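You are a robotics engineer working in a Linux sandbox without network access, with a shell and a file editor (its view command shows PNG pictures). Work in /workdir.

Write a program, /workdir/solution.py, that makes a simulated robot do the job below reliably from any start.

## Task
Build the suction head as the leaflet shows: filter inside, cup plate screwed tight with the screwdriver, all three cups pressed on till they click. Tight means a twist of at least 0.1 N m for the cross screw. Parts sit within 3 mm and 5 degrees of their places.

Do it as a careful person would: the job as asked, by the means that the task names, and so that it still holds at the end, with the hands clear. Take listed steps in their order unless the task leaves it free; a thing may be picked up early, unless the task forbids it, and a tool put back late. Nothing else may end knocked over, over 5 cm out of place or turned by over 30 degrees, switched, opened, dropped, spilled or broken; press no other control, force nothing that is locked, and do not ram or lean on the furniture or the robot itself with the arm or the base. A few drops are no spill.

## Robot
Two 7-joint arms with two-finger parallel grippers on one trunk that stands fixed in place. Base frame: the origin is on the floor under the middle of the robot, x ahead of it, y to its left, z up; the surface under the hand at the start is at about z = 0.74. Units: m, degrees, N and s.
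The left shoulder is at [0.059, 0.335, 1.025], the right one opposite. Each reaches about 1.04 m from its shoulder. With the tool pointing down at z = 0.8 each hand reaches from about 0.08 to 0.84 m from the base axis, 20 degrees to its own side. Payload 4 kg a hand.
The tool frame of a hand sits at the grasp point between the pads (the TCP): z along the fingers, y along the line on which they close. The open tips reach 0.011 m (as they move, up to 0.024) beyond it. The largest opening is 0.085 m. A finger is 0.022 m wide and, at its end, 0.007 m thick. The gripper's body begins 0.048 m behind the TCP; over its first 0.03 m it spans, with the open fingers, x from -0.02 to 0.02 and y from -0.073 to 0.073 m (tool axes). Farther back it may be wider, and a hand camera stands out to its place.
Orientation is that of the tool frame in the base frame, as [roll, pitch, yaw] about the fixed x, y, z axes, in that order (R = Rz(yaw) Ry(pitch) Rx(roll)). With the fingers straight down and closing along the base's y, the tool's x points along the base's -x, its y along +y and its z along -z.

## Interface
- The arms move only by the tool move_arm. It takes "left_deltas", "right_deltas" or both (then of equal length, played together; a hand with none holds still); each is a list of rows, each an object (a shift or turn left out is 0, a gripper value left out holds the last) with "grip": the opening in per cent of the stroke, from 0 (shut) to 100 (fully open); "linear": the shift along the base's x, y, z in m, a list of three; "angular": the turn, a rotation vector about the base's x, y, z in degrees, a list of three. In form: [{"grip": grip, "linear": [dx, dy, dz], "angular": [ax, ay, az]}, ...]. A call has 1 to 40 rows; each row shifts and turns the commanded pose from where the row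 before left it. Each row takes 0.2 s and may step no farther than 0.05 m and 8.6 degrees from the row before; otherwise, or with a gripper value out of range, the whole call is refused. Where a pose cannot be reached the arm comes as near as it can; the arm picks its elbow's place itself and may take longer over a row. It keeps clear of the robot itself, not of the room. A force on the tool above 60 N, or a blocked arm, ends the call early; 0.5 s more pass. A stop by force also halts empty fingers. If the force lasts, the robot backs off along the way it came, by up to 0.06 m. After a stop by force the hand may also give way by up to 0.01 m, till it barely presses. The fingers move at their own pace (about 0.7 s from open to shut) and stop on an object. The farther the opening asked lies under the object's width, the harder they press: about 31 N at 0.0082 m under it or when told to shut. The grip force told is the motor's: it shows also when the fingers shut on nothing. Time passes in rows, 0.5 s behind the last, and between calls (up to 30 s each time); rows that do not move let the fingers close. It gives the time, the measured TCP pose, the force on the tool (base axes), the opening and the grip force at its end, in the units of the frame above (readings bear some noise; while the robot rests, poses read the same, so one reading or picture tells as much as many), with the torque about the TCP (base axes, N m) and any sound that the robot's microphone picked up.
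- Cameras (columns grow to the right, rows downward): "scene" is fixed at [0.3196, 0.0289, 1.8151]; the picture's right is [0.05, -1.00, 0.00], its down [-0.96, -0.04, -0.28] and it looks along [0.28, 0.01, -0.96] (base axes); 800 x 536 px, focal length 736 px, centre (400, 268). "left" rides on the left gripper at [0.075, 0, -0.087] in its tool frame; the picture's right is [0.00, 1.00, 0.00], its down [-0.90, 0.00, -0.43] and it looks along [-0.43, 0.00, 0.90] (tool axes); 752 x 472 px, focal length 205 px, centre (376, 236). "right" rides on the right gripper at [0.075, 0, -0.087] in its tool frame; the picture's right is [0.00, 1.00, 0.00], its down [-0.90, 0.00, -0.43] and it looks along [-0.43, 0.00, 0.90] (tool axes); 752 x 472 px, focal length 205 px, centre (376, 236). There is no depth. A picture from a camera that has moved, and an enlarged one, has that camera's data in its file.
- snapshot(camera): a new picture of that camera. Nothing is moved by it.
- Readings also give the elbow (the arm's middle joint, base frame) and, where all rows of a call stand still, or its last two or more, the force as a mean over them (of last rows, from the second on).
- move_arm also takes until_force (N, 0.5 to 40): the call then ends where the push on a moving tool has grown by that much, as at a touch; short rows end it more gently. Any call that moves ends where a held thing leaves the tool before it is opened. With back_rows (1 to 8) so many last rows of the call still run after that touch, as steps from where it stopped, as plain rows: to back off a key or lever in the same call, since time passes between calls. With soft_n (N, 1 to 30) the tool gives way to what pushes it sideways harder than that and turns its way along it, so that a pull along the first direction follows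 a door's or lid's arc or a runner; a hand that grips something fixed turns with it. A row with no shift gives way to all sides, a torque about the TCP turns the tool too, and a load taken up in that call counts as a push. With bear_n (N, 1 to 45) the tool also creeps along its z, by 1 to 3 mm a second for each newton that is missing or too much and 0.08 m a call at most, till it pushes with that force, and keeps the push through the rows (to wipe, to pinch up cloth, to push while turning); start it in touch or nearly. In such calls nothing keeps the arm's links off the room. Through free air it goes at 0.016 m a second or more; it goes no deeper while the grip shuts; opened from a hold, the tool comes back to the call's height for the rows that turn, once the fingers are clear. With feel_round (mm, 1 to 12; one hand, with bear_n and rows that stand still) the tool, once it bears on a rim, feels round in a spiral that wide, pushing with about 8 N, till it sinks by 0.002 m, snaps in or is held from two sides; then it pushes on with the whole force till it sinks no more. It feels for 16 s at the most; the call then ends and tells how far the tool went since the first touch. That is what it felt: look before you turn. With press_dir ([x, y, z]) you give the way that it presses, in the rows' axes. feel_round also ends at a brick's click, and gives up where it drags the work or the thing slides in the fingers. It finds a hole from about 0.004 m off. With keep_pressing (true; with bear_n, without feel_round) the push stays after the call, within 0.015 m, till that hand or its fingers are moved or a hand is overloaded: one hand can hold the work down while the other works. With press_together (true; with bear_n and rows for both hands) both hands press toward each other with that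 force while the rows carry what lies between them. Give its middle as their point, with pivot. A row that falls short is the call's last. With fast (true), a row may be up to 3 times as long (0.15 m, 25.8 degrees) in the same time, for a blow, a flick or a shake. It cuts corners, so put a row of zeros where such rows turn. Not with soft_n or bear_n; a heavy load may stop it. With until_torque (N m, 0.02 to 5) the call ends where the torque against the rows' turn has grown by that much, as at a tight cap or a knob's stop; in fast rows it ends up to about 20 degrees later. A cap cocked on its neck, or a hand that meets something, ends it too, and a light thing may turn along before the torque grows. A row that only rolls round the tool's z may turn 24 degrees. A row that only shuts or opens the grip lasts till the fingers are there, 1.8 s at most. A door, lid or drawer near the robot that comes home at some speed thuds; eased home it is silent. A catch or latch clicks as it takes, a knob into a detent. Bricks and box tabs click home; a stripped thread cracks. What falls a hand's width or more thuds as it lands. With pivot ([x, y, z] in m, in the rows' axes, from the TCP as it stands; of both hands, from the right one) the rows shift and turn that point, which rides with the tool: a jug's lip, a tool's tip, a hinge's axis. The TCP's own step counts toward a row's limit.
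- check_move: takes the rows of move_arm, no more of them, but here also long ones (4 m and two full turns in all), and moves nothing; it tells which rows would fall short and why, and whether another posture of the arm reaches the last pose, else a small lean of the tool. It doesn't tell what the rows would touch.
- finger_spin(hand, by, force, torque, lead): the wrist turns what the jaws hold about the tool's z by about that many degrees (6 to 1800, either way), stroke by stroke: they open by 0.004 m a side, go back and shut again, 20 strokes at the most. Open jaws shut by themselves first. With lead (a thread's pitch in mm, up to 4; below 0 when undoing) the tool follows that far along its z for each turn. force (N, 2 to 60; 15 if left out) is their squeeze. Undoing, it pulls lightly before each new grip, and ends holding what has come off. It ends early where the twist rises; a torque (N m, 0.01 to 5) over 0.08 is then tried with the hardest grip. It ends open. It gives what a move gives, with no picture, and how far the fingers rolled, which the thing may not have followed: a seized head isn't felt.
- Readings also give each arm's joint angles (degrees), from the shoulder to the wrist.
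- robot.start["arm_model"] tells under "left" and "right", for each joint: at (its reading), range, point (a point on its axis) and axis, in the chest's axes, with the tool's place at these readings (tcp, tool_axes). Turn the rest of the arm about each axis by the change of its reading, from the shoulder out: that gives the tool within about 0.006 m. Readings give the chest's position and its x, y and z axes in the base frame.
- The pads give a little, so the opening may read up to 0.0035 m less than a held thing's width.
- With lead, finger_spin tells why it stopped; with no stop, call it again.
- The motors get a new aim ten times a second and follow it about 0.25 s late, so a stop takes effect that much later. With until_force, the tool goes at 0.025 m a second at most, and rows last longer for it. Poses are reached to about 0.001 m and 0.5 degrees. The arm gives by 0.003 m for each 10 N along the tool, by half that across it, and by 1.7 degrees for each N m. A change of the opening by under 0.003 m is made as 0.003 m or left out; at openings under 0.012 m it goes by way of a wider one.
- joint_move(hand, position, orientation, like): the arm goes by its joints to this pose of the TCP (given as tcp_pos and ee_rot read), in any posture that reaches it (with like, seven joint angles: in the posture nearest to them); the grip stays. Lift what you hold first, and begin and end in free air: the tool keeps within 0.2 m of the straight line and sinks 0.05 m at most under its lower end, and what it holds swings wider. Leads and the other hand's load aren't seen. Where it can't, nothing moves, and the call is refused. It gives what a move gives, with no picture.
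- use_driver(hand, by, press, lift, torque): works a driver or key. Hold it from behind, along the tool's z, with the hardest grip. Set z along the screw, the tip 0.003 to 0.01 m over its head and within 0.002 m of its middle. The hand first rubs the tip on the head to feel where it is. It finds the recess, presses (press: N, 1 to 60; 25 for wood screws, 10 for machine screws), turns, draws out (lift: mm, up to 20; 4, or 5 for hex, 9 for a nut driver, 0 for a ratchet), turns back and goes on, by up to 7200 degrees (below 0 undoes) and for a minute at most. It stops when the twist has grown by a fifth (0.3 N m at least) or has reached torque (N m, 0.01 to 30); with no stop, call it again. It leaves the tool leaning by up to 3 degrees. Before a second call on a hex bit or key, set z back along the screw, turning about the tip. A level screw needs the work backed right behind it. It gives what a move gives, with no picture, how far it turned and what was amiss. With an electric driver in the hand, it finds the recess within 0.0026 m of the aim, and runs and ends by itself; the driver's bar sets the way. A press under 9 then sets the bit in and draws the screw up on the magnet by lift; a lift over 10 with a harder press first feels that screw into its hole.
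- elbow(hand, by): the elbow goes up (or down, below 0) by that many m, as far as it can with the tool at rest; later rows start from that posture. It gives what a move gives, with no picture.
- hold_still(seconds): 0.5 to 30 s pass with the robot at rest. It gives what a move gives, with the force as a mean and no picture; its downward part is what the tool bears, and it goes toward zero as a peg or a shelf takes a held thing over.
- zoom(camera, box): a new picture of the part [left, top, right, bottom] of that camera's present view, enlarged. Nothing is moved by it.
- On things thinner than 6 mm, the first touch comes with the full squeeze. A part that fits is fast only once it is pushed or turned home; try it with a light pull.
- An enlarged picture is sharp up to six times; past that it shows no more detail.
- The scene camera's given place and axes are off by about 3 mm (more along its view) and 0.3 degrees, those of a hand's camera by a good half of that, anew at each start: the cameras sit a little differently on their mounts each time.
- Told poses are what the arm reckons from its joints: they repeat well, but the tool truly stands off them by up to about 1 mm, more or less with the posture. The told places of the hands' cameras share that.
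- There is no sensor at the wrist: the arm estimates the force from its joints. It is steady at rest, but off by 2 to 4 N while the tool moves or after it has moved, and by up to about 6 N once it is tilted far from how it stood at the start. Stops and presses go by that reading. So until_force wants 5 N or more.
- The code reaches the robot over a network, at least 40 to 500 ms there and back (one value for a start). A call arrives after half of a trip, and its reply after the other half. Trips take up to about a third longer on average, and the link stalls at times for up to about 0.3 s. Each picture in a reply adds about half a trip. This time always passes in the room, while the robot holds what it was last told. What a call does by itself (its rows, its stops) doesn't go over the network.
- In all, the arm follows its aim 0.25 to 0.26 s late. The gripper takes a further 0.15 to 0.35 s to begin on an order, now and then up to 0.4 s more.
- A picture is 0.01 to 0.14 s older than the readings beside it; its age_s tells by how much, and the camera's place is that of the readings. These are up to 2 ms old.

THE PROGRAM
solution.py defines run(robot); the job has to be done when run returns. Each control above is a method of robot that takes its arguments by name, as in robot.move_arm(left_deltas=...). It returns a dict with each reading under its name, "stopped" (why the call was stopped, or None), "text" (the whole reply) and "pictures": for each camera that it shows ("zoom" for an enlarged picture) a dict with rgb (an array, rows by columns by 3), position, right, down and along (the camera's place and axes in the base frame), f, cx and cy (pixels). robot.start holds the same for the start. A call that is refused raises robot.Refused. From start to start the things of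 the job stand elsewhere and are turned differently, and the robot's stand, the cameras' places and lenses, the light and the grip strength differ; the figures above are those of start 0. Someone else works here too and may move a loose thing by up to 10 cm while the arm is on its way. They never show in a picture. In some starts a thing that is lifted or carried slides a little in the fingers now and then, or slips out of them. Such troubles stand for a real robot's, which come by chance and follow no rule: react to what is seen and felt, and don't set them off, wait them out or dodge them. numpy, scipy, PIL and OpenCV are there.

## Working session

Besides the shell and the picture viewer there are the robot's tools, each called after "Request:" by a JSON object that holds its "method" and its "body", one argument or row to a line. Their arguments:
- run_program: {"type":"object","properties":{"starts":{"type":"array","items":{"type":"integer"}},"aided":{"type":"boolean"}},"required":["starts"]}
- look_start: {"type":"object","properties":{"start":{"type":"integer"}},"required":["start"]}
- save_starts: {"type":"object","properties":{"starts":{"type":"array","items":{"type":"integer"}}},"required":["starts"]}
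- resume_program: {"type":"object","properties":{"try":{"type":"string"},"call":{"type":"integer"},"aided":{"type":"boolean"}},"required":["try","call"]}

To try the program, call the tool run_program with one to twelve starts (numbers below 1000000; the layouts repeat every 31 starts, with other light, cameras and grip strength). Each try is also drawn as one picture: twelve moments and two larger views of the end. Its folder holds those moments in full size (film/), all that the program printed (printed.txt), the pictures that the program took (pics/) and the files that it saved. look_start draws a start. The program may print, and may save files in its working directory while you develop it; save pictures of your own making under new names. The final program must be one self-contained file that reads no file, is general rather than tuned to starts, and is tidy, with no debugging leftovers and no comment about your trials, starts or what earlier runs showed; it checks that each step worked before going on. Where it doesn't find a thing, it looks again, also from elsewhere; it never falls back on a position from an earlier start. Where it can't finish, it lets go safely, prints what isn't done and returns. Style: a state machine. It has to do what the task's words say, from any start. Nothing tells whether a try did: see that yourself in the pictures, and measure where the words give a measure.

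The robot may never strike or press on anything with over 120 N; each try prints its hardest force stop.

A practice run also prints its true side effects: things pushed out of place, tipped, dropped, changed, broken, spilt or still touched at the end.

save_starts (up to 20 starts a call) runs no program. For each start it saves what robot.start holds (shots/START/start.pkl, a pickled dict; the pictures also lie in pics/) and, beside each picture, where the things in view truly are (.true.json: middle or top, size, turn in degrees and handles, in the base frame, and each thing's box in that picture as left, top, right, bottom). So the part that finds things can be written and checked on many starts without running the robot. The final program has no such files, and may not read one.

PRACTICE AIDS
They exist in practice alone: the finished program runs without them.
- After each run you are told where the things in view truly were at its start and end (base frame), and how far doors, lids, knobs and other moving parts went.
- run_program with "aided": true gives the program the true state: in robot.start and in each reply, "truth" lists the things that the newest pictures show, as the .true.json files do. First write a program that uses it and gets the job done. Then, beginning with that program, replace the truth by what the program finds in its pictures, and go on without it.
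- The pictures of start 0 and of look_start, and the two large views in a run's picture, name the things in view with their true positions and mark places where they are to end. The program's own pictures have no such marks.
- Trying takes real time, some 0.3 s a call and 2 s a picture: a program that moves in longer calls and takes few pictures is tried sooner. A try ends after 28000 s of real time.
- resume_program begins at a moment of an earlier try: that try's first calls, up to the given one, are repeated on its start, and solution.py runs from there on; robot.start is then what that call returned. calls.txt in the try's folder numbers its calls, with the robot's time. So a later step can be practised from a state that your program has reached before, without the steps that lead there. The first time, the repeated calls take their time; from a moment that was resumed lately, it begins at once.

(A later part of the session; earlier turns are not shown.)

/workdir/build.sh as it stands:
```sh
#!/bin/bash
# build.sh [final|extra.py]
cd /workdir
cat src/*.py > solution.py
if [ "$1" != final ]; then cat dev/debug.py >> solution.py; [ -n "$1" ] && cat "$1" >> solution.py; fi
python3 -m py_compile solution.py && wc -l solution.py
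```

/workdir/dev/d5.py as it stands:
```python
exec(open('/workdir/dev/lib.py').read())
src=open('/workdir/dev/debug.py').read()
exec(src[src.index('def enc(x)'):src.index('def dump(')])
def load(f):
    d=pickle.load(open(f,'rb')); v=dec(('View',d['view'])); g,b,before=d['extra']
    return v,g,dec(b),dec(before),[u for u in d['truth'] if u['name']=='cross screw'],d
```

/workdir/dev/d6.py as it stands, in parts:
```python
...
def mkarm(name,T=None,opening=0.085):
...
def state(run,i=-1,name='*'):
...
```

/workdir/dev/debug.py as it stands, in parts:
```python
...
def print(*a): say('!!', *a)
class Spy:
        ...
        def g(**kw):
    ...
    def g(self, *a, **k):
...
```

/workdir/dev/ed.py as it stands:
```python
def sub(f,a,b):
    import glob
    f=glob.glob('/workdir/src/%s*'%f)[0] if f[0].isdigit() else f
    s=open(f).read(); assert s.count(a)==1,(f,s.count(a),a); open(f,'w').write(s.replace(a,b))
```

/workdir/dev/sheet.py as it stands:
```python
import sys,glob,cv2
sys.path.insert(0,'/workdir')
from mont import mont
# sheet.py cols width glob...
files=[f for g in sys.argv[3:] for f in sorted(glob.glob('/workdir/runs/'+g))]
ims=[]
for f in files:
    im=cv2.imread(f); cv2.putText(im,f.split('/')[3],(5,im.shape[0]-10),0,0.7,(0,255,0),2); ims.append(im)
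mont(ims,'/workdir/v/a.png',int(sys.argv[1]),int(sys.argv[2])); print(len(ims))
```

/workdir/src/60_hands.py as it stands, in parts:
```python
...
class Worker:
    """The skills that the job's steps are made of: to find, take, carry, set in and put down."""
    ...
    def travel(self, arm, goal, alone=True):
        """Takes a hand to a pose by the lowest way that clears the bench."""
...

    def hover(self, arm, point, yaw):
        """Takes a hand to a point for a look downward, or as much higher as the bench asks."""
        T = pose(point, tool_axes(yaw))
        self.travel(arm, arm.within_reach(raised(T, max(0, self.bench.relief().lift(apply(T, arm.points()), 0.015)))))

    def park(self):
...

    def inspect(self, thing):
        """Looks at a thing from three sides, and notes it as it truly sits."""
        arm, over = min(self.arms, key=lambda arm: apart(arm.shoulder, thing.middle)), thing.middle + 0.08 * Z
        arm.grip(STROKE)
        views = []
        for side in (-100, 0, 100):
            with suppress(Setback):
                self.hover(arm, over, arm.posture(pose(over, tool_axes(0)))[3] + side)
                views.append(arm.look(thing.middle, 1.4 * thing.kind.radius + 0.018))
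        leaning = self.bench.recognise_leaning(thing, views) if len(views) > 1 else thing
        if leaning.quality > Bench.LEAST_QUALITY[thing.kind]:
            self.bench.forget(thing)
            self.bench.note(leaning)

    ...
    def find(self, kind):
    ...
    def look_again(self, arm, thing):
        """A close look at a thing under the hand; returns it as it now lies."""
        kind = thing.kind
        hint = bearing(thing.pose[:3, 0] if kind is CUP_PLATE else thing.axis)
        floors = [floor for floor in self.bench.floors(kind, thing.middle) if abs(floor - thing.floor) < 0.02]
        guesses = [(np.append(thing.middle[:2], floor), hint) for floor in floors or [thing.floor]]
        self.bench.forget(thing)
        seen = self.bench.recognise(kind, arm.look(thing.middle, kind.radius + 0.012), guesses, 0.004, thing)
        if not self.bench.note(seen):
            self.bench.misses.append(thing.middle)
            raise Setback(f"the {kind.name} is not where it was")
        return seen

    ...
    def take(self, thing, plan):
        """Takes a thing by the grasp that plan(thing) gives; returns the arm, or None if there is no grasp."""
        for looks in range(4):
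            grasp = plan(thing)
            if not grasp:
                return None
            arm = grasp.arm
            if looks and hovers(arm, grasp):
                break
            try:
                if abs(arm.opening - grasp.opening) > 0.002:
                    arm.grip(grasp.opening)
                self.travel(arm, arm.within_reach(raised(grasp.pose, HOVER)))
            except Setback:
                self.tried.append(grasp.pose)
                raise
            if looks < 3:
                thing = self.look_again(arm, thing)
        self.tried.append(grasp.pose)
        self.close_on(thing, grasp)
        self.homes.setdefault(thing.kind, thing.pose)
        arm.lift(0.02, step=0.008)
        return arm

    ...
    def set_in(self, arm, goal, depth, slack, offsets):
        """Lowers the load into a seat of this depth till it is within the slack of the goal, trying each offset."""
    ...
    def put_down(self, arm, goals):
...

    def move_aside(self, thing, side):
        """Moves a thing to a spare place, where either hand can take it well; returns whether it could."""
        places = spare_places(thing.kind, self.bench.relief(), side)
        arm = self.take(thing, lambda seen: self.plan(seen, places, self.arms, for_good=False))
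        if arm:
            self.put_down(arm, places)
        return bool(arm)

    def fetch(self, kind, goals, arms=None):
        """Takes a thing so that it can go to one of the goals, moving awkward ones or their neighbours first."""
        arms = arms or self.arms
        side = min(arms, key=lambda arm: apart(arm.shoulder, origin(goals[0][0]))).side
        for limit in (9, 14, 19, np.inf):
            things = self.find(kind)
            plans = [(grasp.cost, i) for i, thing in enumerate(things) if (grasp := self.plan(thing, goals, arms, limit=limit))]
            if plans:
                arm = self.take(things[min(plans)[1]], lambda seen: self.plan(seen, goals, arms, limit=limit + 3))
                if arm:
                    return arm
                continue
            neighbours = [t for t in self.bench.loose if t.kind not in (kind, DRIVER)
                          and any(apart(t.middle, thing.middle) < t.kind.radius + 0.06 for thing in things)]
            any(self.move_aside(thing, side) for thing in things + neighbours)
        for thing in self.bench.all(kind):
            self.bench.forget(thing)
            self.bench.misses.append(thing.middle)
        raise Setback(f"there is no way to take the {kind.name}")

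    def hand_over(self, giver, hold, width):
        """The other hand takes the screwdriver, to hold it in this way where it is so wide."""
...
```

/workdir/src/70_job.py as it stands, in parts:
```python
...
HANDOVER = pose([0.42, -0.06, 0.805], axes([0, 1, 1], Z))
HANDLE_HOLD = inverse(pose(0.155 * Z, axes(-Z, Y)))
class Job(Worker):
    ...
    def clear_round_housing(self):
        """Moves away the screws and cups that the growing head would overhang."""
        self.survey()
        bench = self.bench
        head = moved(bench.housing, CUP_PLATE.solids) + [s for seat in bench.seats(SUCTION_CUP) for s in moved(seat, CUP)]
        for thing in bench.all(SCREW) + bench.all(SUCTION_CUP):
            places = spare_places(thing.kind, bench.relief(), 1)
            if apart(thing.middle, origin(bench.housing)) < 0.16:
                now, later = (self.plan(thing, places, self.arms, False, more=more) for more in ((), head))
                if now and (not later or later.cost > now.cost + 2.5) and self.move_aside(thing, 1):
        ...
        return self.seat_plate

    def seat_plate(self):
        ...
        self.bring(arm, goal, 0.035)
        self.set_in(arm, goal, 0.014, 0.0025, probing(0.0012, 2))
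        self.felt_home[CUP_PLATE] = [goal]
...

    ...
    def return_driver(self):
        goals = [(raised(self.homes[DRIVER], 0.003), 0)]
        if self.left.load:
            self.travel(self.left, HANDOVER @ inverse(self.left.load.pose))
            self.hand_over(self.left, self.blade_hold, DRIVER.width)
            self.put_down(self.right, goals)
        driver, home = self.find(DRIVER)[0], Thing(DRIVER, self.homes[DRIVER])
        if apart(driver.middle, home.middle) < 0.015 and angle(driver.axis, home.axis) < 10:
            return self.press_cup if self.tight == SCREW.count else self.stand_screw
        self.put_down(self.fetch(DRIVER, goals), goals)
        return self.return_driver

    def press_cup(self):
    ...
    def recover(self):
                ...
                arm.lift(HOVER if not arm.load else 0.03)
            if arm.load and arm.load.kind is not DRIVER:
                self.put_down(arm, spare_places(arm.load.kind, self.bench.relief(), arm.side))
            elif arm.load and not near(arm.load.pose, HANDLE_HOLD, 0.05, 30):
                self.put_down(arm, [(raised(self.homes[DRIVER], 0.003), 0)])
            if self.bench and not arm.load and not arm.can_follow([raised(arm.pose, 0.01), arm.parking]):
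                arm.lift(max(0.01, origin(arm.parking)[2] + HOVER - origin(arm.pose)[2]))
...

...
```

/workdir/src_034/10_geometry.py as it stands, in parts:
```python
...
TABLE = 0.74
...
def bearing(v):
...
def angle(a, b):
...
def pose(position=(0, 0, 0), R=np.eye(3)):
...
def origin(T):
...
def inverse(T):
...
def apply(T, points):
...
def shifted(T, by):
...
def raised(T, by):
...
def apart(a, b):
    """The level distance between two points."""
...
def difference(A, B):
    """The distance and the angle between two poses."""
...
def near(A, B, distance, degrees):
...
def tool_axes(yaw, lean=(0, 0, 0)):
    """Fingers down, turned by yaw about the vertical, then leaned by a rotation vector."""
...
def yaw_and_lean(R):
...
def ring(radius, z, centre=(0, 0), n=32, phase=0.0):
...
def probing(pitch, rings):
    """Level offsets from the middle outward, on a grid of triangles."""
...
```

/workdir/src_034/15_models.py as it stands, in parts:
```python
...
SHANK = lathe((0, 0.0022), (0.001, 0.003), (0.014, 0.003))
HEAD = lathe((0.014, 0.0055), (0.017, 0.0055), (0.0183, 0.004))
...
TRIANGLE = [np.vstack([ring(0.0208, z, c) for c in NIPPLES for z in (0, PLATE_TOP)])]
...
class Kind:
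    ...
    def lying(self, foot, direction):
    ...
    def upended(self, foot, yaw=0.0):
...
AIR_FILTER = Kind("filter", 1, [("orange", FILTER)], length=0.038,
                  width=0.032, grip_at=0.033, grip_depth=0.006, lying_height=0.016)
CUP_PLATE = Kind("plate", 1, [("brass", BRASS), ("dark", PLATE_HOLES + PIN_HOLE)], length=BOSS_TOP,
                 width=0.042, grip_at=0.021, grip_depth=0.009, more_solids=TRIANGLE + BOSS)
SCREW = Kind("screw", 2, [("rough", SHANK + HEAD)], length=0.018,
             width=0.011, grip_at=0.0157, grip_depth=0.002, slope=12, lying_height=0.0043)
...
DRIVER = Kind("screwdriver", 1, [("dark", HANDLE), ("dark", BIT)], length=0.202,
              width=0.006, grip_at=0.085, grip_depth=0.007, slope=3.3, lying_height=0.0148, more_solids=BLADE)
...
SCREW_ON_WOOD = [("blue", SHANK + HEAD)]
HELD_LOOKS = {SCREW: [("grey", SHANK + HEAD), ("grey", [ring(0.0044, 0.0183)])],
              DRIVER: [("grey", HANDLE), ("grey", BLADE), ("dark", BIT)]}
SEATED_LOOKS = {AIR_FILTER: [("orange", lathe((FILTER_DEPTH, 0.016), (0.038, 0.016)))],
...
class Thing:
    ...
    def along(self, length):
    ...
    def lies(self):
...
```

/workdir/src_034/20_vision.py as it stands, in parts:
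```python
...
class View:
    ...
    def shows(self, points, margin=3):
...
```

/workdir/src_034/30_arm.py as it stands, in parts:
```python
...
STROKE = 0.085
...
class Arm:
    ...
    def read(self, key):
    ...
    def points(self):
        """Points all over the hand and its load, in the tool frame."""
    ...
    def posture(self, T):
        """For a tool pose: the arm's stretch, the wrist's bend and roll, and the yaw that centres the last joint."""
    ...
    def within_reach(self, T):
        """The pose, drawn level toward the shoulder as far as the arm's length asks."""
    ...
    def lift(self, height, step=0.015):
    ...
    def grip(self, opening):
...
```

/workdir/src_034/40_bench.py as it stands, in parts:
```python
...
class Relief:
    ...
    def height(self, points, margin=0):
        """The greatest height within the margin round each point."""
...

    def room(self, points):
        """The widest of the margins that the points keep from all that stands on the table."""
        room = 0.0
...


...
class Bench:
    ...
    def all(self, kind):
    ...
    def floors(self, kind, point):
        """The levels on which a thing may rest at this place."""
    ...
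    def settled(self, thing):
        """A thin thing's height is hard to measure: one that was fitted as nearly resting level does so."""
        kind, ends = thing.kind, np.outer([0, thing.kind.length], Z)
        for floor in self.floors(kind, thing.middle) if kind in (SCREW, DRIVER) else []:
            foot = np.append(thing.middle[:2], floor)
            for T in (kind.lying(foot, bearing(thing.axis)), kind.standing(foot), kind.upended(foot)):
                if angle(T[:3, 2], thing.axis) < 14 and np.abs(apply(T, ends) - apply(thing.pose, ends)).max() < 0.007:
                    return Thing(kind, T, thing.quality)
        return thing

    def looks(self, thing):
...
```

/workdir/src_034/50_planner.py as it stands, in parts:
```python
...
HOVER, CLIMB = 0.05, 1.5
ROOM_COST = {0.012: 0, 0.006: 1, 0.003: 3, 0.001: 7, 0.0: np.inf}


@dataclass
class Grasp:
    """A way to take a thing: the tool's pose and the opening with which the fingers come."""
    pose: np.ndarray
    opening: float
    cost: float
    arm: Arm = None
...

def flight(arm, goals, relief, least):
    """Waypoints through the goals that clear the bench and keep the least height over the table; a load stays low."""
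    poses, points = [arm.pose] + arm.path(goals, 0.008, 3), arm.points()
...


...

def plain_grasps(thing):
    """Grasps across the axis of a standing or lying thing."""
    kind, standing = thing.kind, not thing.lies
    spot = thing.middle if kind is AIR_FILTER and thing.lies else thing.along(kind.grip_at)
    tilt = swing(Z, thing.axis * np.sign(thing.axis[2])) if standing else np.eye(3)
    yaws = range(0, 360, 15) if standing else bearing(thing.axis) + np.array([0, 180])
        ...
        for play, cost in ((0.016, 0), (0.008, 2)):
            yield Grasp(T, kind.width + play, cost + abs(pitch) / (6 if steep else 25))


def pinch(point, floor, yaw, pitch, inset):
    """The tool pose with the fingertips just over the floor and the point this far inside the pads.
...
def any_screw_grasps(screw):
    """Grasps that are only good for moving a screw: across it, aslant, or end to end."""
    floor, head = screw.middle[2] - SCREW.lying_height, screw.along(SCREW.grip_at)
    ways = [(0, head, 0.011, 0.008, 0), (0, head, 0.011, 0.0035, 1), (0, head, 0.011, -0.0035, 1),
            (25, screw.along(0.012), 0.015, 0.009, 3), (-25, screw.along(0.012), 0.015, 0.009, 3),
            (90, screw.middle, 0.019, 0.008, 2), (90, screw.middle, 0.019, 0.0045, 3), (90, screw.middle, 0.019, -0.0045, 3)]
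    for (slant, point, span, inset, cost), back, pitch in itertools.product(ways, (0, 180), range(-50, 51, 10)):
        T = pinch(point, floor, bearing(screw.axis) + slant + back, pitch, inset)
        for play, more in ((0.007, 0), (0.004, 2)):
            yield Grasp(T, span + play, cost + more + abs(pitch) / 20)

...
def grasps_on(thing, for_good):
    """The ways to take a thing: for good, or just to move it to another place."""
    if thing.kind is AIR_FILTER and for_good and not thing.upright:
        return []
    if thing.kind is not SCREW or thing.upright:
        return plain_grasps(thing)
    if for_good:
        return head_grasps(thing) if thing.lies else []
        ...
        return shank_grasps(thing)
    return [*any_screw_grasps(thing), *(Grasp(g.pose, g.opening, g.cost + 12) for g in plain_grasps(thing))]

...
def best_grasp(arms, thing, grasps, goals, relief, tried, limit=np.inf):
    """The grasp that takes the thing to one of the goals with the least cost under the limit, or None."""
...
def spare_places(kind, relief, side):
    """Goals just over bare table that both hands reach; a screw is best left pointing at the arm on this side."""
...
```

```bash
cd /workdir && grep -v check_move runs/034_start19/log.txt | grep -E "screw q" | awk '{print}' | python3 -c "
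import sys,re
for l in sys.stdin:
    m=re.search(r'off \[(.*?)\]',l)
    if m and max(abs(float(x)) for x in m[1].split())<8: print(l[:150].rstrip())
" | head -50; python3 dev/rep.py '034_start19' 170 | grep -v lean | tail; ls runs/034_start19/dbg | grep -E "hand_screw.jpg" | head -3
```

```text
[56 62s]   see(scene) screw q0.64 at [0.5025 0.2045 0.7443] tilt 78 | off [0.5 0.5 0.3] tilt 78 yaw 116.0
[59 62s]   see(scene) screw q0.60 at [0.7153 0.0445 0.7443] tilt 78 | off [-0.7 -1.5  0.3] tilt 78 yaw -25.0
[148 216s]   see(hand) screw q0.27 at [0.4981 0.206  0.7443] tilt 78 | off [-3.9  2.   0.3] tilt 78 yaw 116.0
[435 607s]   see(hand) screw q0.58 at [0.7146 0.045  0.7443] tilt 78 | off [-1.4 -1.   0.3] tilt 78 yaw -25.0
[472 658s]   see(scene) screw q0.63 at [ 0.494  -0.0042  0.7443] tilt 78 | off [-1.  -0.2  0.3] tilt 78 yaw -156.0
[650 802s]   see(hand) screw q0.53 at [ 0.4942 -0.0041  0.7443] tilt 78 | off [-0.8 -0.1  0.3] tilt 78 yaw -156.0
[670 838s]   load screw q0.50 at [0.5986 0.2246 0.8411] tilt 1 | off [-0.4  0.6 -0.9] tilt 0 yaw 120.0 moved [-0.7  0.3  0. ] [-0.1  0.3 -0.2] open 0.
[891 1020s]   see(scene) screw q0.62 at [0.5027 0.2047 0.7443] tilt 78 | off [0.7 0.7 0.3] tilt 78 yaw 116.0
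[904 1043s]   !! lean screw q0.40 at [0.5018 0.2038 0.7443] tilt 78 | off [-0.2 -0.2  0.3] tilt 78 yaw 116.0 cpu 10
[1267 1612s]   see(scene) screw q0.63 at [0.5025 0.2046 0.7443] tilt 78 | off [0.5 0.6 0.3] tilt 78 yaw 116.0
[1280 1634s]   !! lean screw q0.38 at [0.5013 0.2031 0.7495] tilt 122 | off [-0.7 -0.9  5.5] tilt 78 yaw 116.0 cpu 11
[1676 2274s]   see(scene) screw q0.63 at [0.5025 0.2046 0.7443] tilt 78 | off [0.5 0.6 0.3] tilt 78 yaw 116.0
[1689 2297s]   !! lean screw q0.38 at [0.5015 0.2037 0.7443] tilt 78 | off [-0.5 -0.3  0.3] tilt 78 yaw 116.0 cpu 11
[1696 2324s]   see(hand) screw q0.28 at [0.498  0.2064 0.7443] tilt 78 | off [-4.   2.4  0.3] tilt 78 yaw 116.0
[2122 2894s]   see(scene) screw q0.63 at [0.5025 0.2046 0.7443] tilt 78 | off [0.5 0.6 0.3] tilt 78 yaw 116.0
[2135 2918s]   !! lean screw q0.40 at [0.5015 0.2041 0.7443] tilt 78 | off [-0.5  0.1  0.3] tilt 78 yaw 116.0 cpu 10
[2477 3439s]   see(scene) screw q0.63 at [0.5026 0.2045 0.7443] tilt 78 | off [0.6 0.5 0.3] tilt 78 yaw 116.0
[2490 3461s]   !! lean screw q0.40 at [0.5018 0.2043 0.7443] tilt 78 | off [-0.2  0.3  0.3] tilt 78 yaw 116.0 cpu 9
[2496 3486s]   see(hand) screw q0.27 at [0.4974 0.2062 0.7443] tilt 78 | off [-4.6  2.2  0.3] tilt 78 yaw 116.0
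[2799 3903s]   see(scene) screw q0.64 at [0.5025 0.2046 0.7443] tilt 78 | off [0.5 0.6 0.3] tilt 78 yaw 116.0
[2812 3926s]   !! lean screw q0.40 at [0.5015 0.2041 0.7443] tilt 78 | off [-0.5  0.1  0.3] tilt 78 yaw 116.0 cpu 9
[3137 4392s]   see(scene) screw q0.64 at [0.5025 0.2046 0.7443] tilt 78 | off [0.5 0.6 0.3] tilt 78 yaw 116.0
[3910 5560s]   see(scene) screw q0.64 at [0.5025 0.2046 0.7443] tilt 78 | off [0.5 0.6 0.3] tilt 78 yaw 116.0
[3930 5612s]   see(hand) screw q0.62 at [0.499  0.205  0.7443] tilt 78 | off [-3.   1.   0.3] tilt 78 yaw 116.0
[3966 5662s]   see(scene) screw q0.62 at [ 0.4959 -0.0019  0.7443] tilt 78 | off [-1.1  0.1  0.3] tilt 78 yaw -160.0
[3971 5677s]   see(hand) screw q0.55 at [ 0.4966 -0.0026  0.7443] tilt 78 | off [-0.4 -0.6  0.3] tilt 78 yaw -160.0
[3991 5712s]   load screw q0.40 at [0.5993 0.1549 0.8424] tilt 2 | off [-0.7 -1.1  1.4] tilt 2 yaw -107.0 moved [ 0.3 -0.2  0.4] [0.5 0.  1.9] open 0.
   2784 stand_screw: no screw is to be seen 
   2819 stand_screw: the screw is not where it was 
   3122 stand_screw: no screw is to be seen 
   3157 stand_screw: the screw is not where it was x2
   3597 stand_screw: there is no way to take the screw 
   3895 stand_screw: no screw is to be seen 
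   3994 stand_screw: the screw slipped out of the left hand 
   3998 LANDED [([0.001, 0.035, 0.009], 0), ([0.001, -0.035, 0.009], 0)] 
   3998 recover: the left hand was stopped: stopped in row 3 (left hand): the held thing left the tool; the commanded pose is now the measured one 
   4539 The suction head is built. 
023_hand_screw.jpg
051_hand_screw.jpg
052_hand_screw.jpg
```

```bash
cd /workdir && ls runs/034_start19/dbg | grep -E "lean_screw.jpg" | sed -n 19,24p; python3 - <<'E'
import glob,pickle
exec(open('/workdir/dev/d5.py').read())
for f in sorted(glob.glob('/workdir/runs/034_start19/dbg/*screw.pkl'),key=lambda f:int(f.split('/')[-1].split('_')[0])):
    n=int(f.split('/')[-1].split('_')[0])
    if n>400: break
    if 'lean' in f or 'hand' in f:
        d=pickle.load(open(f,'rb')); m=np.vstack(d['items'][0]).mean(0)
        if apart(m,(0.502,0.204))<0.01: print(f,d['tag'])
E
```

```text
1046_lean_screw.jpg
1047_lean_screw.jpg
1048_lean_screw.jpg
1049_lean_screw.jpg
104_lean_screw.jpg
1050_lean_screw.jpg
/workdir/runs/034_start19/dbg/023_hand_screw.pkl hand_screw q0.27
/workdir/runs/034_start19/dbg/375_lean_screw.pkl lean_screw q0.40
/workdir/runs/034_start19/dbg/376_lean_screw.pkl lean_screw q0.40
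/workdir/runs/034_start19/dbg/377_lean_screw.pkl lean_screw q0.40
/workdir/runs/034_start19/dbg/378_hand_screw.pkl hand_screw q0.27
```

```bash
cd /workdir && python3 dev/sheet.py 3 660 '034_start19/dbg/023_*.jpg' '034_start19/dbg/37[4-8]_*.jpg'; grep -v check_move runs/034_start19/log.txt | awk -F'[][ ]' '$2>=3915 && $2<=4010' | cut -c1-200
```

```text
6
[3923 5583s]   !! lean screw q0.38 at [0.5006 0.2025 0.7527] tilt 144 | off [-1.4 -1.5  8.7] tilt 78 yaw 116.0 cpu 12
[3930 5612s]   see(hand) screw q0.62 at [0.499  0.205  0.7443] tilt 78 | off [-3.   1.   0.3] tilt 78 yaw 116.0
[3930 5612s]  grasp screw right [0.4985 0.2052 0.7658] yaw 153 lean 10@153 open 0.026 cost 0.7
[3944 5635s]   closed 0.0189 off [0.2 0.3 0.2] q [47.5, 70.1, -25.0, 42.4, 35.3, 71.7, -95.6]
[3953 5657s]  put down [ 0.4973 -0.001   0.8157] yaw -123 lean 1@-138
[3958 5662s]   see(scene) screw q0.17 at [0.5945 0.0278 0.7443] tilt 78 | off [97.5 29.8  0.3] tilt 78 yaw -160.0
[3960 5662s]   see(scene) screw q0.31 at [0.7794 0.0564 0.7443] tilt 78 | off [ 179.4 -168.6  -79.7] tilt 0 yaw 119.0
[3961 5662s]   see(scene) screw q0.33 at [0.7827 0.1231 0.7443] tilt 78 | off [ 182.7 -101.9  -79.7] tilt 0 yaw 119.0
[3962 5662s]   see(scene) screw q0.21 at [0.6827 0.2854 0.7443] tilt 78 | off [ 82.7  60.4 -79.7] tilt 0 yaw 119.0
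[3963 5662s]   see(scene) screw q0.35 at [0.7837 0.1381 0.7443] tilt 78 | off [183.7 -86.9 -79.7] tilt 0 yaw 119.0
[3964 5662s]   see(scene) screw q0.10 at [0.67   0.0689 0.7443] tilt 78 | off [173.   70.9   0.3] tilt 78 yaw -160.0
[3966 5662s]   see(scene) screw q0.62 at [ 0.4959 -0.0019  0.7443] tilt 78 | off [-1.1  0.1  0.3] tilt 78 yaw -160.0
[3971 5677s]   see(hand) screw q0.55 at [ 0.4966 -0.0026  0.7443] tilt 78 | off [-0.4 -0.6  0.3] tilt 78 yaw -160.0
[3971 5677s]  grasp screw left [ 0.5119 -0.0101  0.7659] yaw 154 lean 20@-26 open 0.015 cost 6.6
[3985 5699s]   closed 0.0097 off [-0.2 -0.2  2.1] q [19.0, 76.2, -55.8, 47.8, 45.6, 92.9, -30.9]
[3991 5712s]   load screw q0.40 at [0.5993 0.1549 0.8424] tilt 2 | off [-0.7 -1.1  1.4] tilt 2 yaw -107.0 moved [ 0.3 -0.2  0.4] [0.5 0.  1.9] open 0.0097
[3991 5712s]   fit in bring q0.56 moved [-0.1 -0.6  0. ] [0. 0. 0.] to [0.5989 0.1545 0.817 ]
[3991 5712s]  set_in [0.5896 0.1389 0.847 ] yaw -119 lean 58@-121 q [37.2, 59.4, -17.5, 77.1, 68.0, 87.3, -140.8]
[3994 5718s] !! stand_screw: the screw slipped out of the left hand
[3995 5719s]    stop: stopped in row 3 (left hand): the held thing left the tool; the commanded pose is now the measured one
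[3998 5728s] !! LANDED [([0.001, 0.035, 0.009], 0), ([0.001, -0.035, 0.009], 0)]
[3998 5728s] !! recover: the left hand was stopped: stopped in row 3 (left hand): the held thing left the tool; the commanded pose is now the measured one
[4000 5728s] STATE stand_screw
[4004 5734s]   fit in confirm q0.67 moved [-1.  -0.1  0. ] [0. 0. 0.] to [0.5988 0.225  0.815 ]
[4004 5734s]   fit in confirm q0.75 moved [-0.4 -0.3  0. ] [0. 0. 0.] to [0.5987 0.1548 0.815 ]
[4004 5734s] STATE take_driver
```

View /workdir/v/a.png

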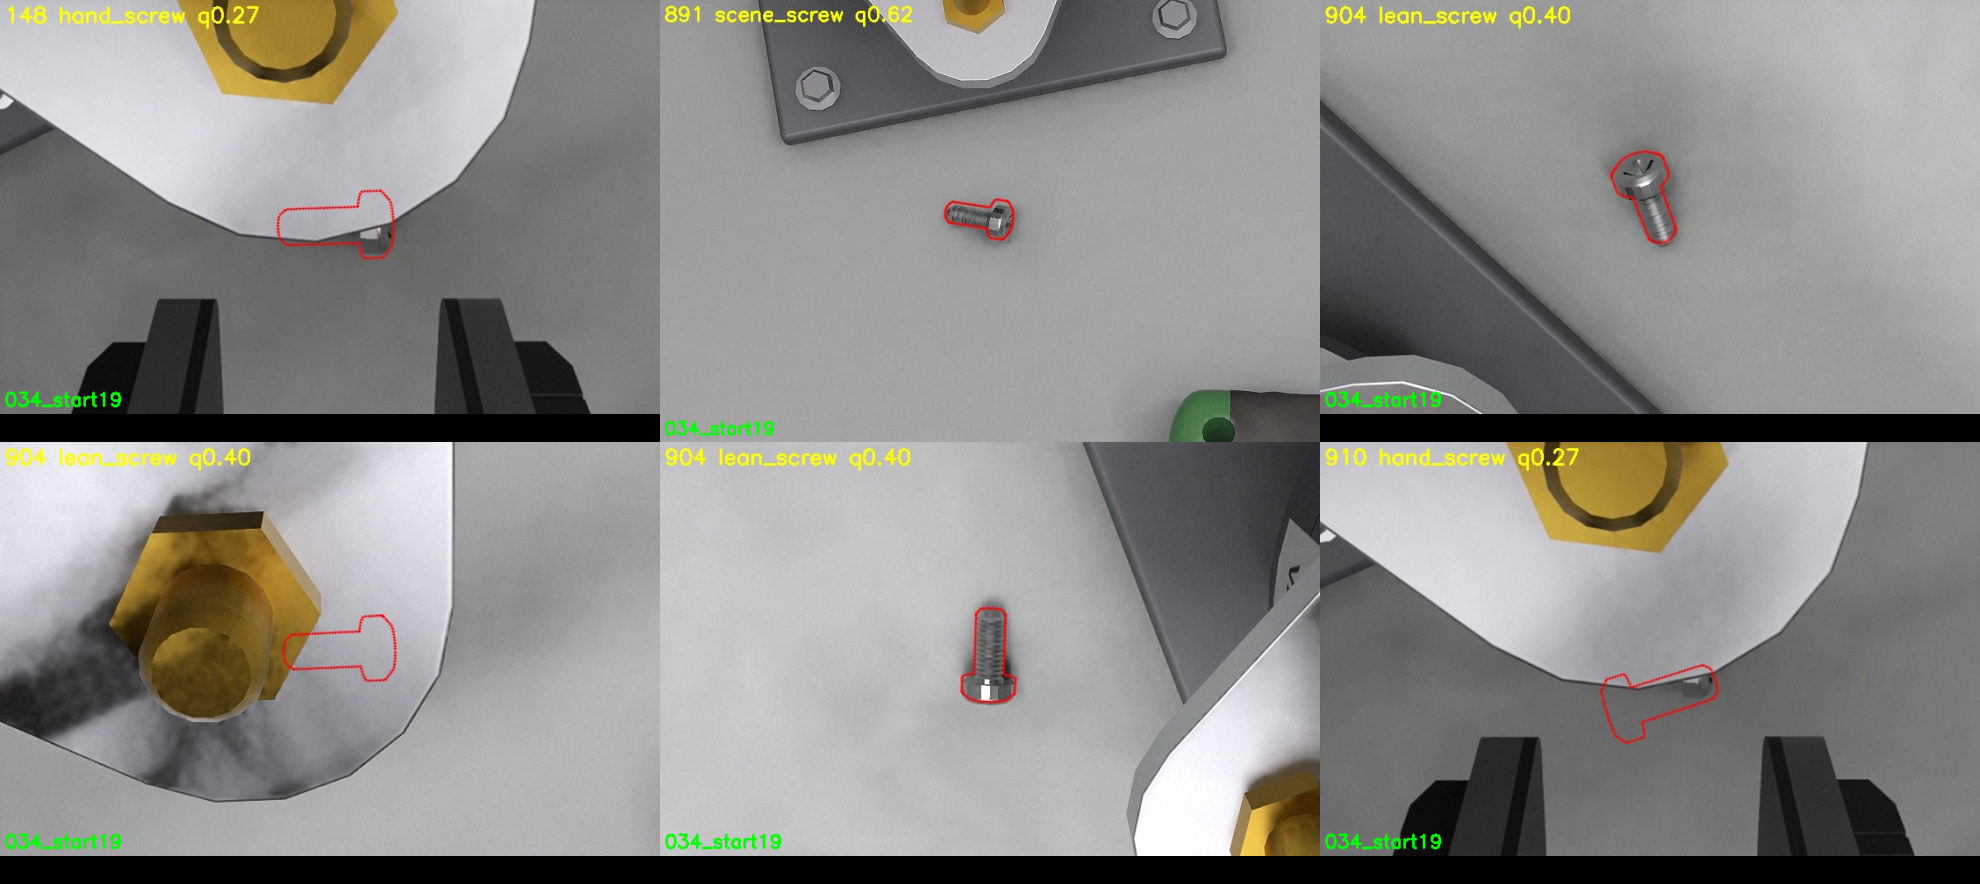

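```bash
cd /workdir && python3 - <<'E'
exec(open('/workdir/dev/ed.py').read())
# plate in the hand
sub('15', """HELD_LOOKS = {SCREW: [("grey", SHANK + HEAD), ("grey", [ring(0.0044, 0.0183)])],
""", """HELD_LOOKS = {CUP_PLATE: CUP_PLATE.looks + [("grey", TRIANGLE)],
              SCREW: [("grey", SHANK + HEAD), ("grey", [ring(0.0044, 0.0183)])],
""")
sub('70', "self.set_in(arm, goal, 0.014, 0.0025, probing(0.0012, 2))", "self.set_in(arm, goal, 0.014, 0.0035, probing(0.0012, 2))")
# settled
sub('40', '''        """A thin thing's height is hard to measure: one that was fitted as nearly resting level does so."""
        kind, ends = thing.kind, np.outer([0, thing.kind.length], Z)
        for floor in self.floors(kind, thing.middle) if kind in (SCREW, DRIVER) else []:
            foot = np.append(thing.middle[:2], floor)
            for T in (kind.lying(foot, bearing(thing.axis)), kind.standing(foot), kind.upended(foot)):
                if angle(T[:3, 2], thing.axis) < 14 and np.abs(apply(T, ends) - apply(thing.pose, ends)).max() < 0.007:
                    return Thing(kind, T, thing.quality)
        return thing
''', '''        """Heights are hard to measure: a thing that was fitted as nearly resting level does so."""
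        kind, ends = thing.kind, np.outer([0, thing.kind.length], Z)
        degrees, distance = (14, 0.007) if kind in (SCREW, DRIVER) else (3, 0.004)
        for floor in self.floors(kind, thing.middle):
            foot, yaw = np.append(thing.middle[:2], floor), bearing(thing.pose[:3, 0])
            for T in (kind.lying(foot, bearing(thing.axis)), kind.standing(foot, yaw), kind.upended(foot)):
                if angle(T[:3, 2], thing.axis) < degrees and np.abs(apply(T - thing.pose, ends)).max() < distance:
                    return Thing(kind, T, thing.quality)
        return thing
''')
# screw grasps
sub('50', '''    ways = [(0, head, 0.011, 0.008, 0), (0, head, 0.011, 0.0035, 1), (0, head, 0.011, -0.0035, 1),
            (25, screw.along(0.012), 0.015, 0.009, 3), (-25, screw.along(0.012), 0.015, 0.009, 3),
            (90, screw.middle, 0.019, 0.008, 2), (90, screw.middle, 0.019, 0.0045, 3), (90, screw.middle, 0.019, -0.0045, 3)]
    for (slant, point, span, inset, cost), back, pitch in itertools.product(ways, (0, 180), range(-50, 51, 10)):
        T = pinch(point, floor, bearing(screw.axis) + slant + back, pitch, inset)
''', '''    for (slant, at, span, inset, cost), back, pitch in itertools.product(SCREW_PINCHES, (0, 180), range(-50, 51, 10)):
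        T = pinch(screw.along(at), floor, bearing(screw.axis) + slant + back, pitch, inset)
''')
sub('50', '''    floor, head = screw.middle[2] - SCREW.lying_height, screw.along(SCREW.grip_at)
    for (slant''', '''    floor = screw.middle[2] - SCREW.lying_height
    for (slant''')
sub('50', '''0.001: 7, 0.0: np.inf}
''', '''0.001: 7, 0.0: np.inf}
BLADE_GRIPS = ((0.085, 0), (0.07, 3), (0.055, 5), (0.04, 7))

# Ways to pinch a lying screw: slant to its axis, place along it, span, inset in the pads, cost.
SCREW_PINCHES = [(0, 0.0157, 0.011, 0.008, 0), (0, 0.0157, 0.011, 0.0035, 1), (0, 0.0157, 0.011, -0.0035, 1),
                 (25, 0.012, 0.015, 0.009, 2), (-25, 0.012, 0.015, 0.009, 2),
                 (45, 0.0105, 0.018, 0.009, 4), (-45, 0.0105, 0.018, 0.009, 4),
                 (90, 0.009, 0.019, 0.008, 6), (90, 0.009, 0.019, 0.0045, 7), (90, 0.009, 0.019, -0.0045, 7)]
''')
sub('50', '''def plain_grasps(thing):
    """Grasps across the axis of a standing or lying thing."""
    kind, standing = thing.kind, not thing.lies
    spot = thing.middle if kind is AIR_FILTER and thing.lies else thing.along(kind.grip_at)
''', '''def plain_grasps(thing, at, more_cost=0.0):
    """Grasps across the axis of a standing or lying thing, so far along it."""
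    kind, standing, spot = thing.kind, not thing.lies, thing.along(at)
''')
sub('50', "yield Grasp(T, kind.width + play, cost + abs(pitch) / (6 if steep else 25))", "yield Grasp(T, kind.width + play, more_cost + cost + abs(pitch) / (6 if steep else 25))")
sub('50', '''    if thing.kind is AIR_FILTER and for_good and not thing.upright:
        return []
    if thing.kind is not SCREW or thing.upright:
        return plain_grasps(thing)
''', '''    kind = thing.kind
    if kind is DRIVER:
        return [grasp for at, cost in BLADE_GRIPS for grasp in plain_grasps(thing, at, cost)]
    if kind is AIR_FILTER and not thing.upright:
        return [] if for_good else plain_grasps(thing, kind.length / 2)
    if kind is not SCREW or thing.upright:
        return plain_grasps(thing, kind.grip_at)
''')
sub('50', "*(Grasp(g.pose, g.opening, g.cost + 12) for g in plain_grasps(thing))]", "*plain_grasps(thing, kind.grip_at, 12)]")
# line of sight
sub('40', '''    def room(self, points):
''', '''    def shows(self, thing, eye):
        """Whether nearly all of a thing can be seen from the eye."""
        rays = np.linspace(np.vstack(thing.solids)[::5], eye, 80)[3:]
        return np.mean(np.all(self.height(rays, self.MARGINS[0]) < rays[..., 2], axis=0)) > 0.9

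    def room(self, points):
''')
sub('60', '''    def hover(self, arm, point, yaw):
        """Takes a hand to a point for a look downward, or as much higher as the bench asks."""
        T = pose(point, tool_axes(yaw))
        self.travel(arm, arm.within_reach(raised(T, max(0, self.bench.relief().lift(apply(T, arm.points()), 0.015)))))
''', '''    def hover(self, arm, point, yaw):
        self.travel(arm, lookout(arm, point, yaw, self.bench.relief()))
''')
sub('50', '''def flight(arm, goals, relief, least):
''', '''def lookout(arm, point, yaw, relief):
    """The tool pose at a point for a look downward, or as much higher as the bench asks."""
    T = pose(point, tool_axes(yaw))
    return arm.within_reach(raised(T, max(0, relief.lift(apply(T, arm.points()), 0.015))))


def flight(arm, goals, relief, least):
''')
sub('60', '''    def inspect(self, thing):
        """Looks at a thing from three sides, and notes it as it truly sits."""
        arm, over = min(self.arms, key=lambda arm: apart(arm.shoulder, thing.middle)), thing.middle + 0.08 * Z
        arm.grip(STROKE)
        views = []
        for side in (-100, 0, 100):
            with suppress(Setback):
                self.hover(arm, over, arm.posture(pose(over, tool_axes(0)))[3] + side)
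                views.append''', '''    def sees(self, arm, thing):
        return self.bench.relief(thing).shows(thing, origin(arm.pose @ arm.camera.place))

    def vantages(self, arm, thing):
        """Tool poses over a thing, turned step by step, from which the hand's camera sees it."""
        over, relief, others = thing.middle + 0.08 * Z, self.bench.relief(), self.bench.relief(thing)
        middle = arm.posture(pose(over, tool_axes(0)))[3]
        poses = [lookout(arm, over, middle + side, relief) for side in range(-120, 121, 20)]
        return [T for T in poses if others.shows(thing, origin(T @ arm.camera.place))] or poses

    def inspect(self, thing):
        """Looks at a thing from three sides, and notes it as it truly sits."""
        arm = min(self.arms, key=lambda arm: apart(arm.shoulder, thing.middle))
        arm.grip(STROKE)
        poses, views = self.vantages(arm, thing), []
        for i in sorted({0, len(poses) // 2, len(poses) - 1}):
            with suppress(Setback):
                self.travel(arm, poses[i])
                views.append''')
sub('60', '''        """A close look at a thing under the hand; returns it as it now lies."""
        kind = thing.kind
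''', '''        """A close look at a thing under the hand, from another side if it is hidden; returns it as it now lies."""
        kind = thing.kind
        if not self.sees(arm, thing):
            self.travel(arm, min(self.vantages(arm, thing), key=lambda T: difference(arm.pose, T)[1]))
''')
sub('60', """            if looks < 3:
                thing = self.look_again(arm, thing)""", """            if looks == 0 or looks < 3 and self.sees(arm, thing):
                thing = self.look_again(arm, thing)""")
# driver's home
sub('60', '''    def move_aside(self, thing, side):
''', '''    def driver_places(self):
        """Goals just over where the screwdriver lay, and beside that as far as the table is bare."""
        home, relief = raised(self.homes[DRIVER], 0.003), self.bench.relief(*self.bench.all(DRIVER))
        line = apply(home, np.linspace(0 * Z, DRIVER.length * Z, 30))
        return [(shifted(home, offset), 300 * np.linalg.norm(offset)) for offset in probing(0.007, 3)
                if not offset.any() or relief.height(line + offset, 0.012).max() < TABLE + 0.001]

    def move_aside(self, thing, side):
''')
sub('70', "        goals = [(raised(self.homes[DRIVER], 0.003), 0)]\n", "        goals = self.driver_places()\n")
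sub('70', "if apart(driver.middle, home.middle) < 0.015 and angle(driver.axis, home.axis) < 10:", "if apart(driver.middle, home.middle) < 0.03 and angle(driver.axis, home.axis) < 12:")
sub('70', "self.put_down(arm, [(raised(self.homes[DRIVER], 0.003), 0)])", "self.put_down(arm, self.driver_places())")
E
cat > dev/d9.py <<'E'
exec(open('/workdir/dev/d6.py').read())
arms=[mkarm('left'),mkarm('right')]
b=state('034_start16',0,'take_driver'); d=b.all(DRIVER)[0]
t=time.time(); g=best_grasp(arms[1:],d,grasps_on(d,True),[(HANDOVER,0)],b.relief(d),[]); print(g.cost,g.opening,apply(inverse(d.pose),origin(g.pose)),time.time()-t)
b=state('034_start19',0,'stand_screw'); w=Worker.__new__(Worker); w.bench=b
class C: place=pose([0.075,0,-0.087])
for a in arms: a.camera=C
for s in b.loose:
    t=time.time(); print(s.kind.name,s.middle,[round(yaw_and_lean(T[:3,:3])[0]) for T in w.vantages(arms[0],s)],time.time()-t)
E
python3 dev/d9.py
```

```text
11.153584164423245 0.014 [0.0169 0.     0.056 ] 0.15133428573608398
screw [0.5025 0.2045 0.7443] [27, 47, 67, 87, 107, -153, -133, -113, -93] 0.058789730072021484
screw [0.7153 0.0445 0.7443] [19, 39, 59, 79, 99, 119, 139, 159, 179, -161, -141, -121, -101] 0.05207180976867676
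cup [0.6982 0.2868 0.758 ] [39, 59, 79, 99, 119, 139, 159, 179, -161, -141, -121, -101, -81] 0.053054094314575195
cup [ 0.6629 -0.1858  0.758 ] [2, 22, 42, 62, 82, 102, 122, 142, 162, -178, -158, -138, -118] 0.05390739440917969
cup [ 0.6394 -0.0292  0.77  ] [11, 31, 51, 71, 91, 111, 131, 151, 171, -169, -149, -129, -109] 0.0545201301574707
screwdriver [0.3987 0.0649 0.7548] [5, 25, 45, 65, 85, 105, 125, 145, 165, -175, -155, -135, -115] 0.05605959892272949
```

```bash
cd /workdir && python3 - <<'E'
exec(open('/workdir/dev/ed.py').read())
sub('60', '''    def driver_places(self):
        """Goals just over where the screwdriver lay, and beside that as far as the table is bare."""
        home, relief''', '''    def at_home(self, thing):
        """Whether this is the screwdriver, lying where it was found."""
        if thing.kind is not DRIVER:
            return False
        home = Thing(DRIVER, self.homes.get(DRIVER, thing.pose))
        return apart(thing.middle, home.middle) < 0.03 and angle(thing.axis, home.axis) < 12

    def resting_places(self, kind, side):
        """Goals at which to leave a thing; for the screwdriver, where it was found or on bare table just beside."""
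        if kind is not DRIVER:
            return spare_places(kind, self.bench.relief(), side)
        home, relief''')
sub('60', '''        """Moves a thing to a spare place, where either hand can take it well; returns whether it could."""
        places = spare_places(thing.kind, self.bench.relief(), side)
''', '''        """Moves a thing to a place where it can be taken well; returns whether it could."""
        places = self.resting_places(thing.kind, side)
''')
sub('60', '''if t.kind not in (kind, DRIVER)
''', '''if t.kind is not kind
''')
sub('60', "any(self.move_aside(thing, side) for thing in things + neighbours)", "any(self.move_aside(thing, side) for thing in things + neighbours if not self.at_home(thing))")
sub('70', '''        goals = self.driver_places()
        if self.left.load:
            self.travel(self.left, HANDOVER @ inverse(self.left.load.pose))
            self.hand_over(self.left, self.blade_hold, DRIVER.width)
            self.put_down(self.right, goals)
        driver, home = self.find(DRIVER)[0], Thing(DRIVER, self.homes[DRIVER])
        if apart(driver.middle, home.middle) < 0.03 and angle(driver.axis, home.axis) < 12:
            return self.press_cup if self.tight == SCREW.count else self.stand_screw
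        self.put_down(self.fetch(DRIVER, goals), goals)
        return self.return_driver
''', '''        if self.left.load:
            self.travel(self.left, HANDOVER @ inverse(self.left.load.pose))
            self.hand_over(self.left, self.blade_hold, DRIVER.width)
            self.put_down(self.right, self.resting_places(DRIVER, self.right.side))
        if self.at_home(self.find(DRIVER)[0]):
            return self.press_cup if self.tight == SCREW.count else self.stand_screw
        goals = self.resting_places(DRIVER, self.right.side)
        self.put_down(self.fetch(DRIVER, goals), goals)
        return self.return_driver
''')
sub('70', '''            if arm.load and arm.load.kind is not DRIVER:
                self.put_down(arm, spare_places(arm.load.kind, self.bench.relief(), arm.side))
            elif arm.load and not near(arm.load.pose, HANDLE_HOLD, 0.05, 30):
                self.put_down(arm, self.driver_places())
''', '''            if arm.load and not (arm.load.kind is DRIVER and near(arm.load.pose, HANDLE_HOLD, 0.05, 30)):
                self.put_down(arm, self.resting_places(arm.load.kind, arm.side))
''')
sub('70', "places = spare_places(thing.kind, bench.relief(), 1)", "places = self.resting_places(thing.kind, 1)")
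E
grep -n "homes" src/*; ./build.sh
```

```text
src/60_hands.py:16:        self.bench, self.upset, self.tried, self.homes = None, False, [], {}
src/60_hands.py:176:        self.homes.setdefault(thing.kind, thing.pose)
src/60_hands.py:263:        home = Thing(DRIVER, self.homes.get(DRIVER, thing.pose))
src/60_hands.py:270:        home, relief = raised(self.homes[DRIVER], 0.003), self.bench.relief(*self.bench.all(DRIVER))
src/70_job.py:188:        if DRIVER in self.homes:
2067 solution.py
```

```bash
cd /workdir && grep -l "screwdriver is not where\|not close on the screwdriver" runs/*/log.txt; grep -h "not where it was\|did not close" runs/0[23]*/log.txt | sed 's/.*!! //' | sort | uniq -c | sort -rn
```

```text
runs/031_start15/log.txt
     31 stand_screw: the screw is not where it was
     27 insert_filter: the filter is not where it was
     26 stand_screw: the fingers did not close on the screw
      9 take_driver: the fingers did not close on the screwdriver
      5 seat_plate: the plate is not where it was
      4 clear_round_housing: the screw is not where it was
      2 press_cup: the fingers did not close on the cup
      2 clear_round_housing: the fingers did not close on the screw
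      1 press_cup: the cup is not where it was
```

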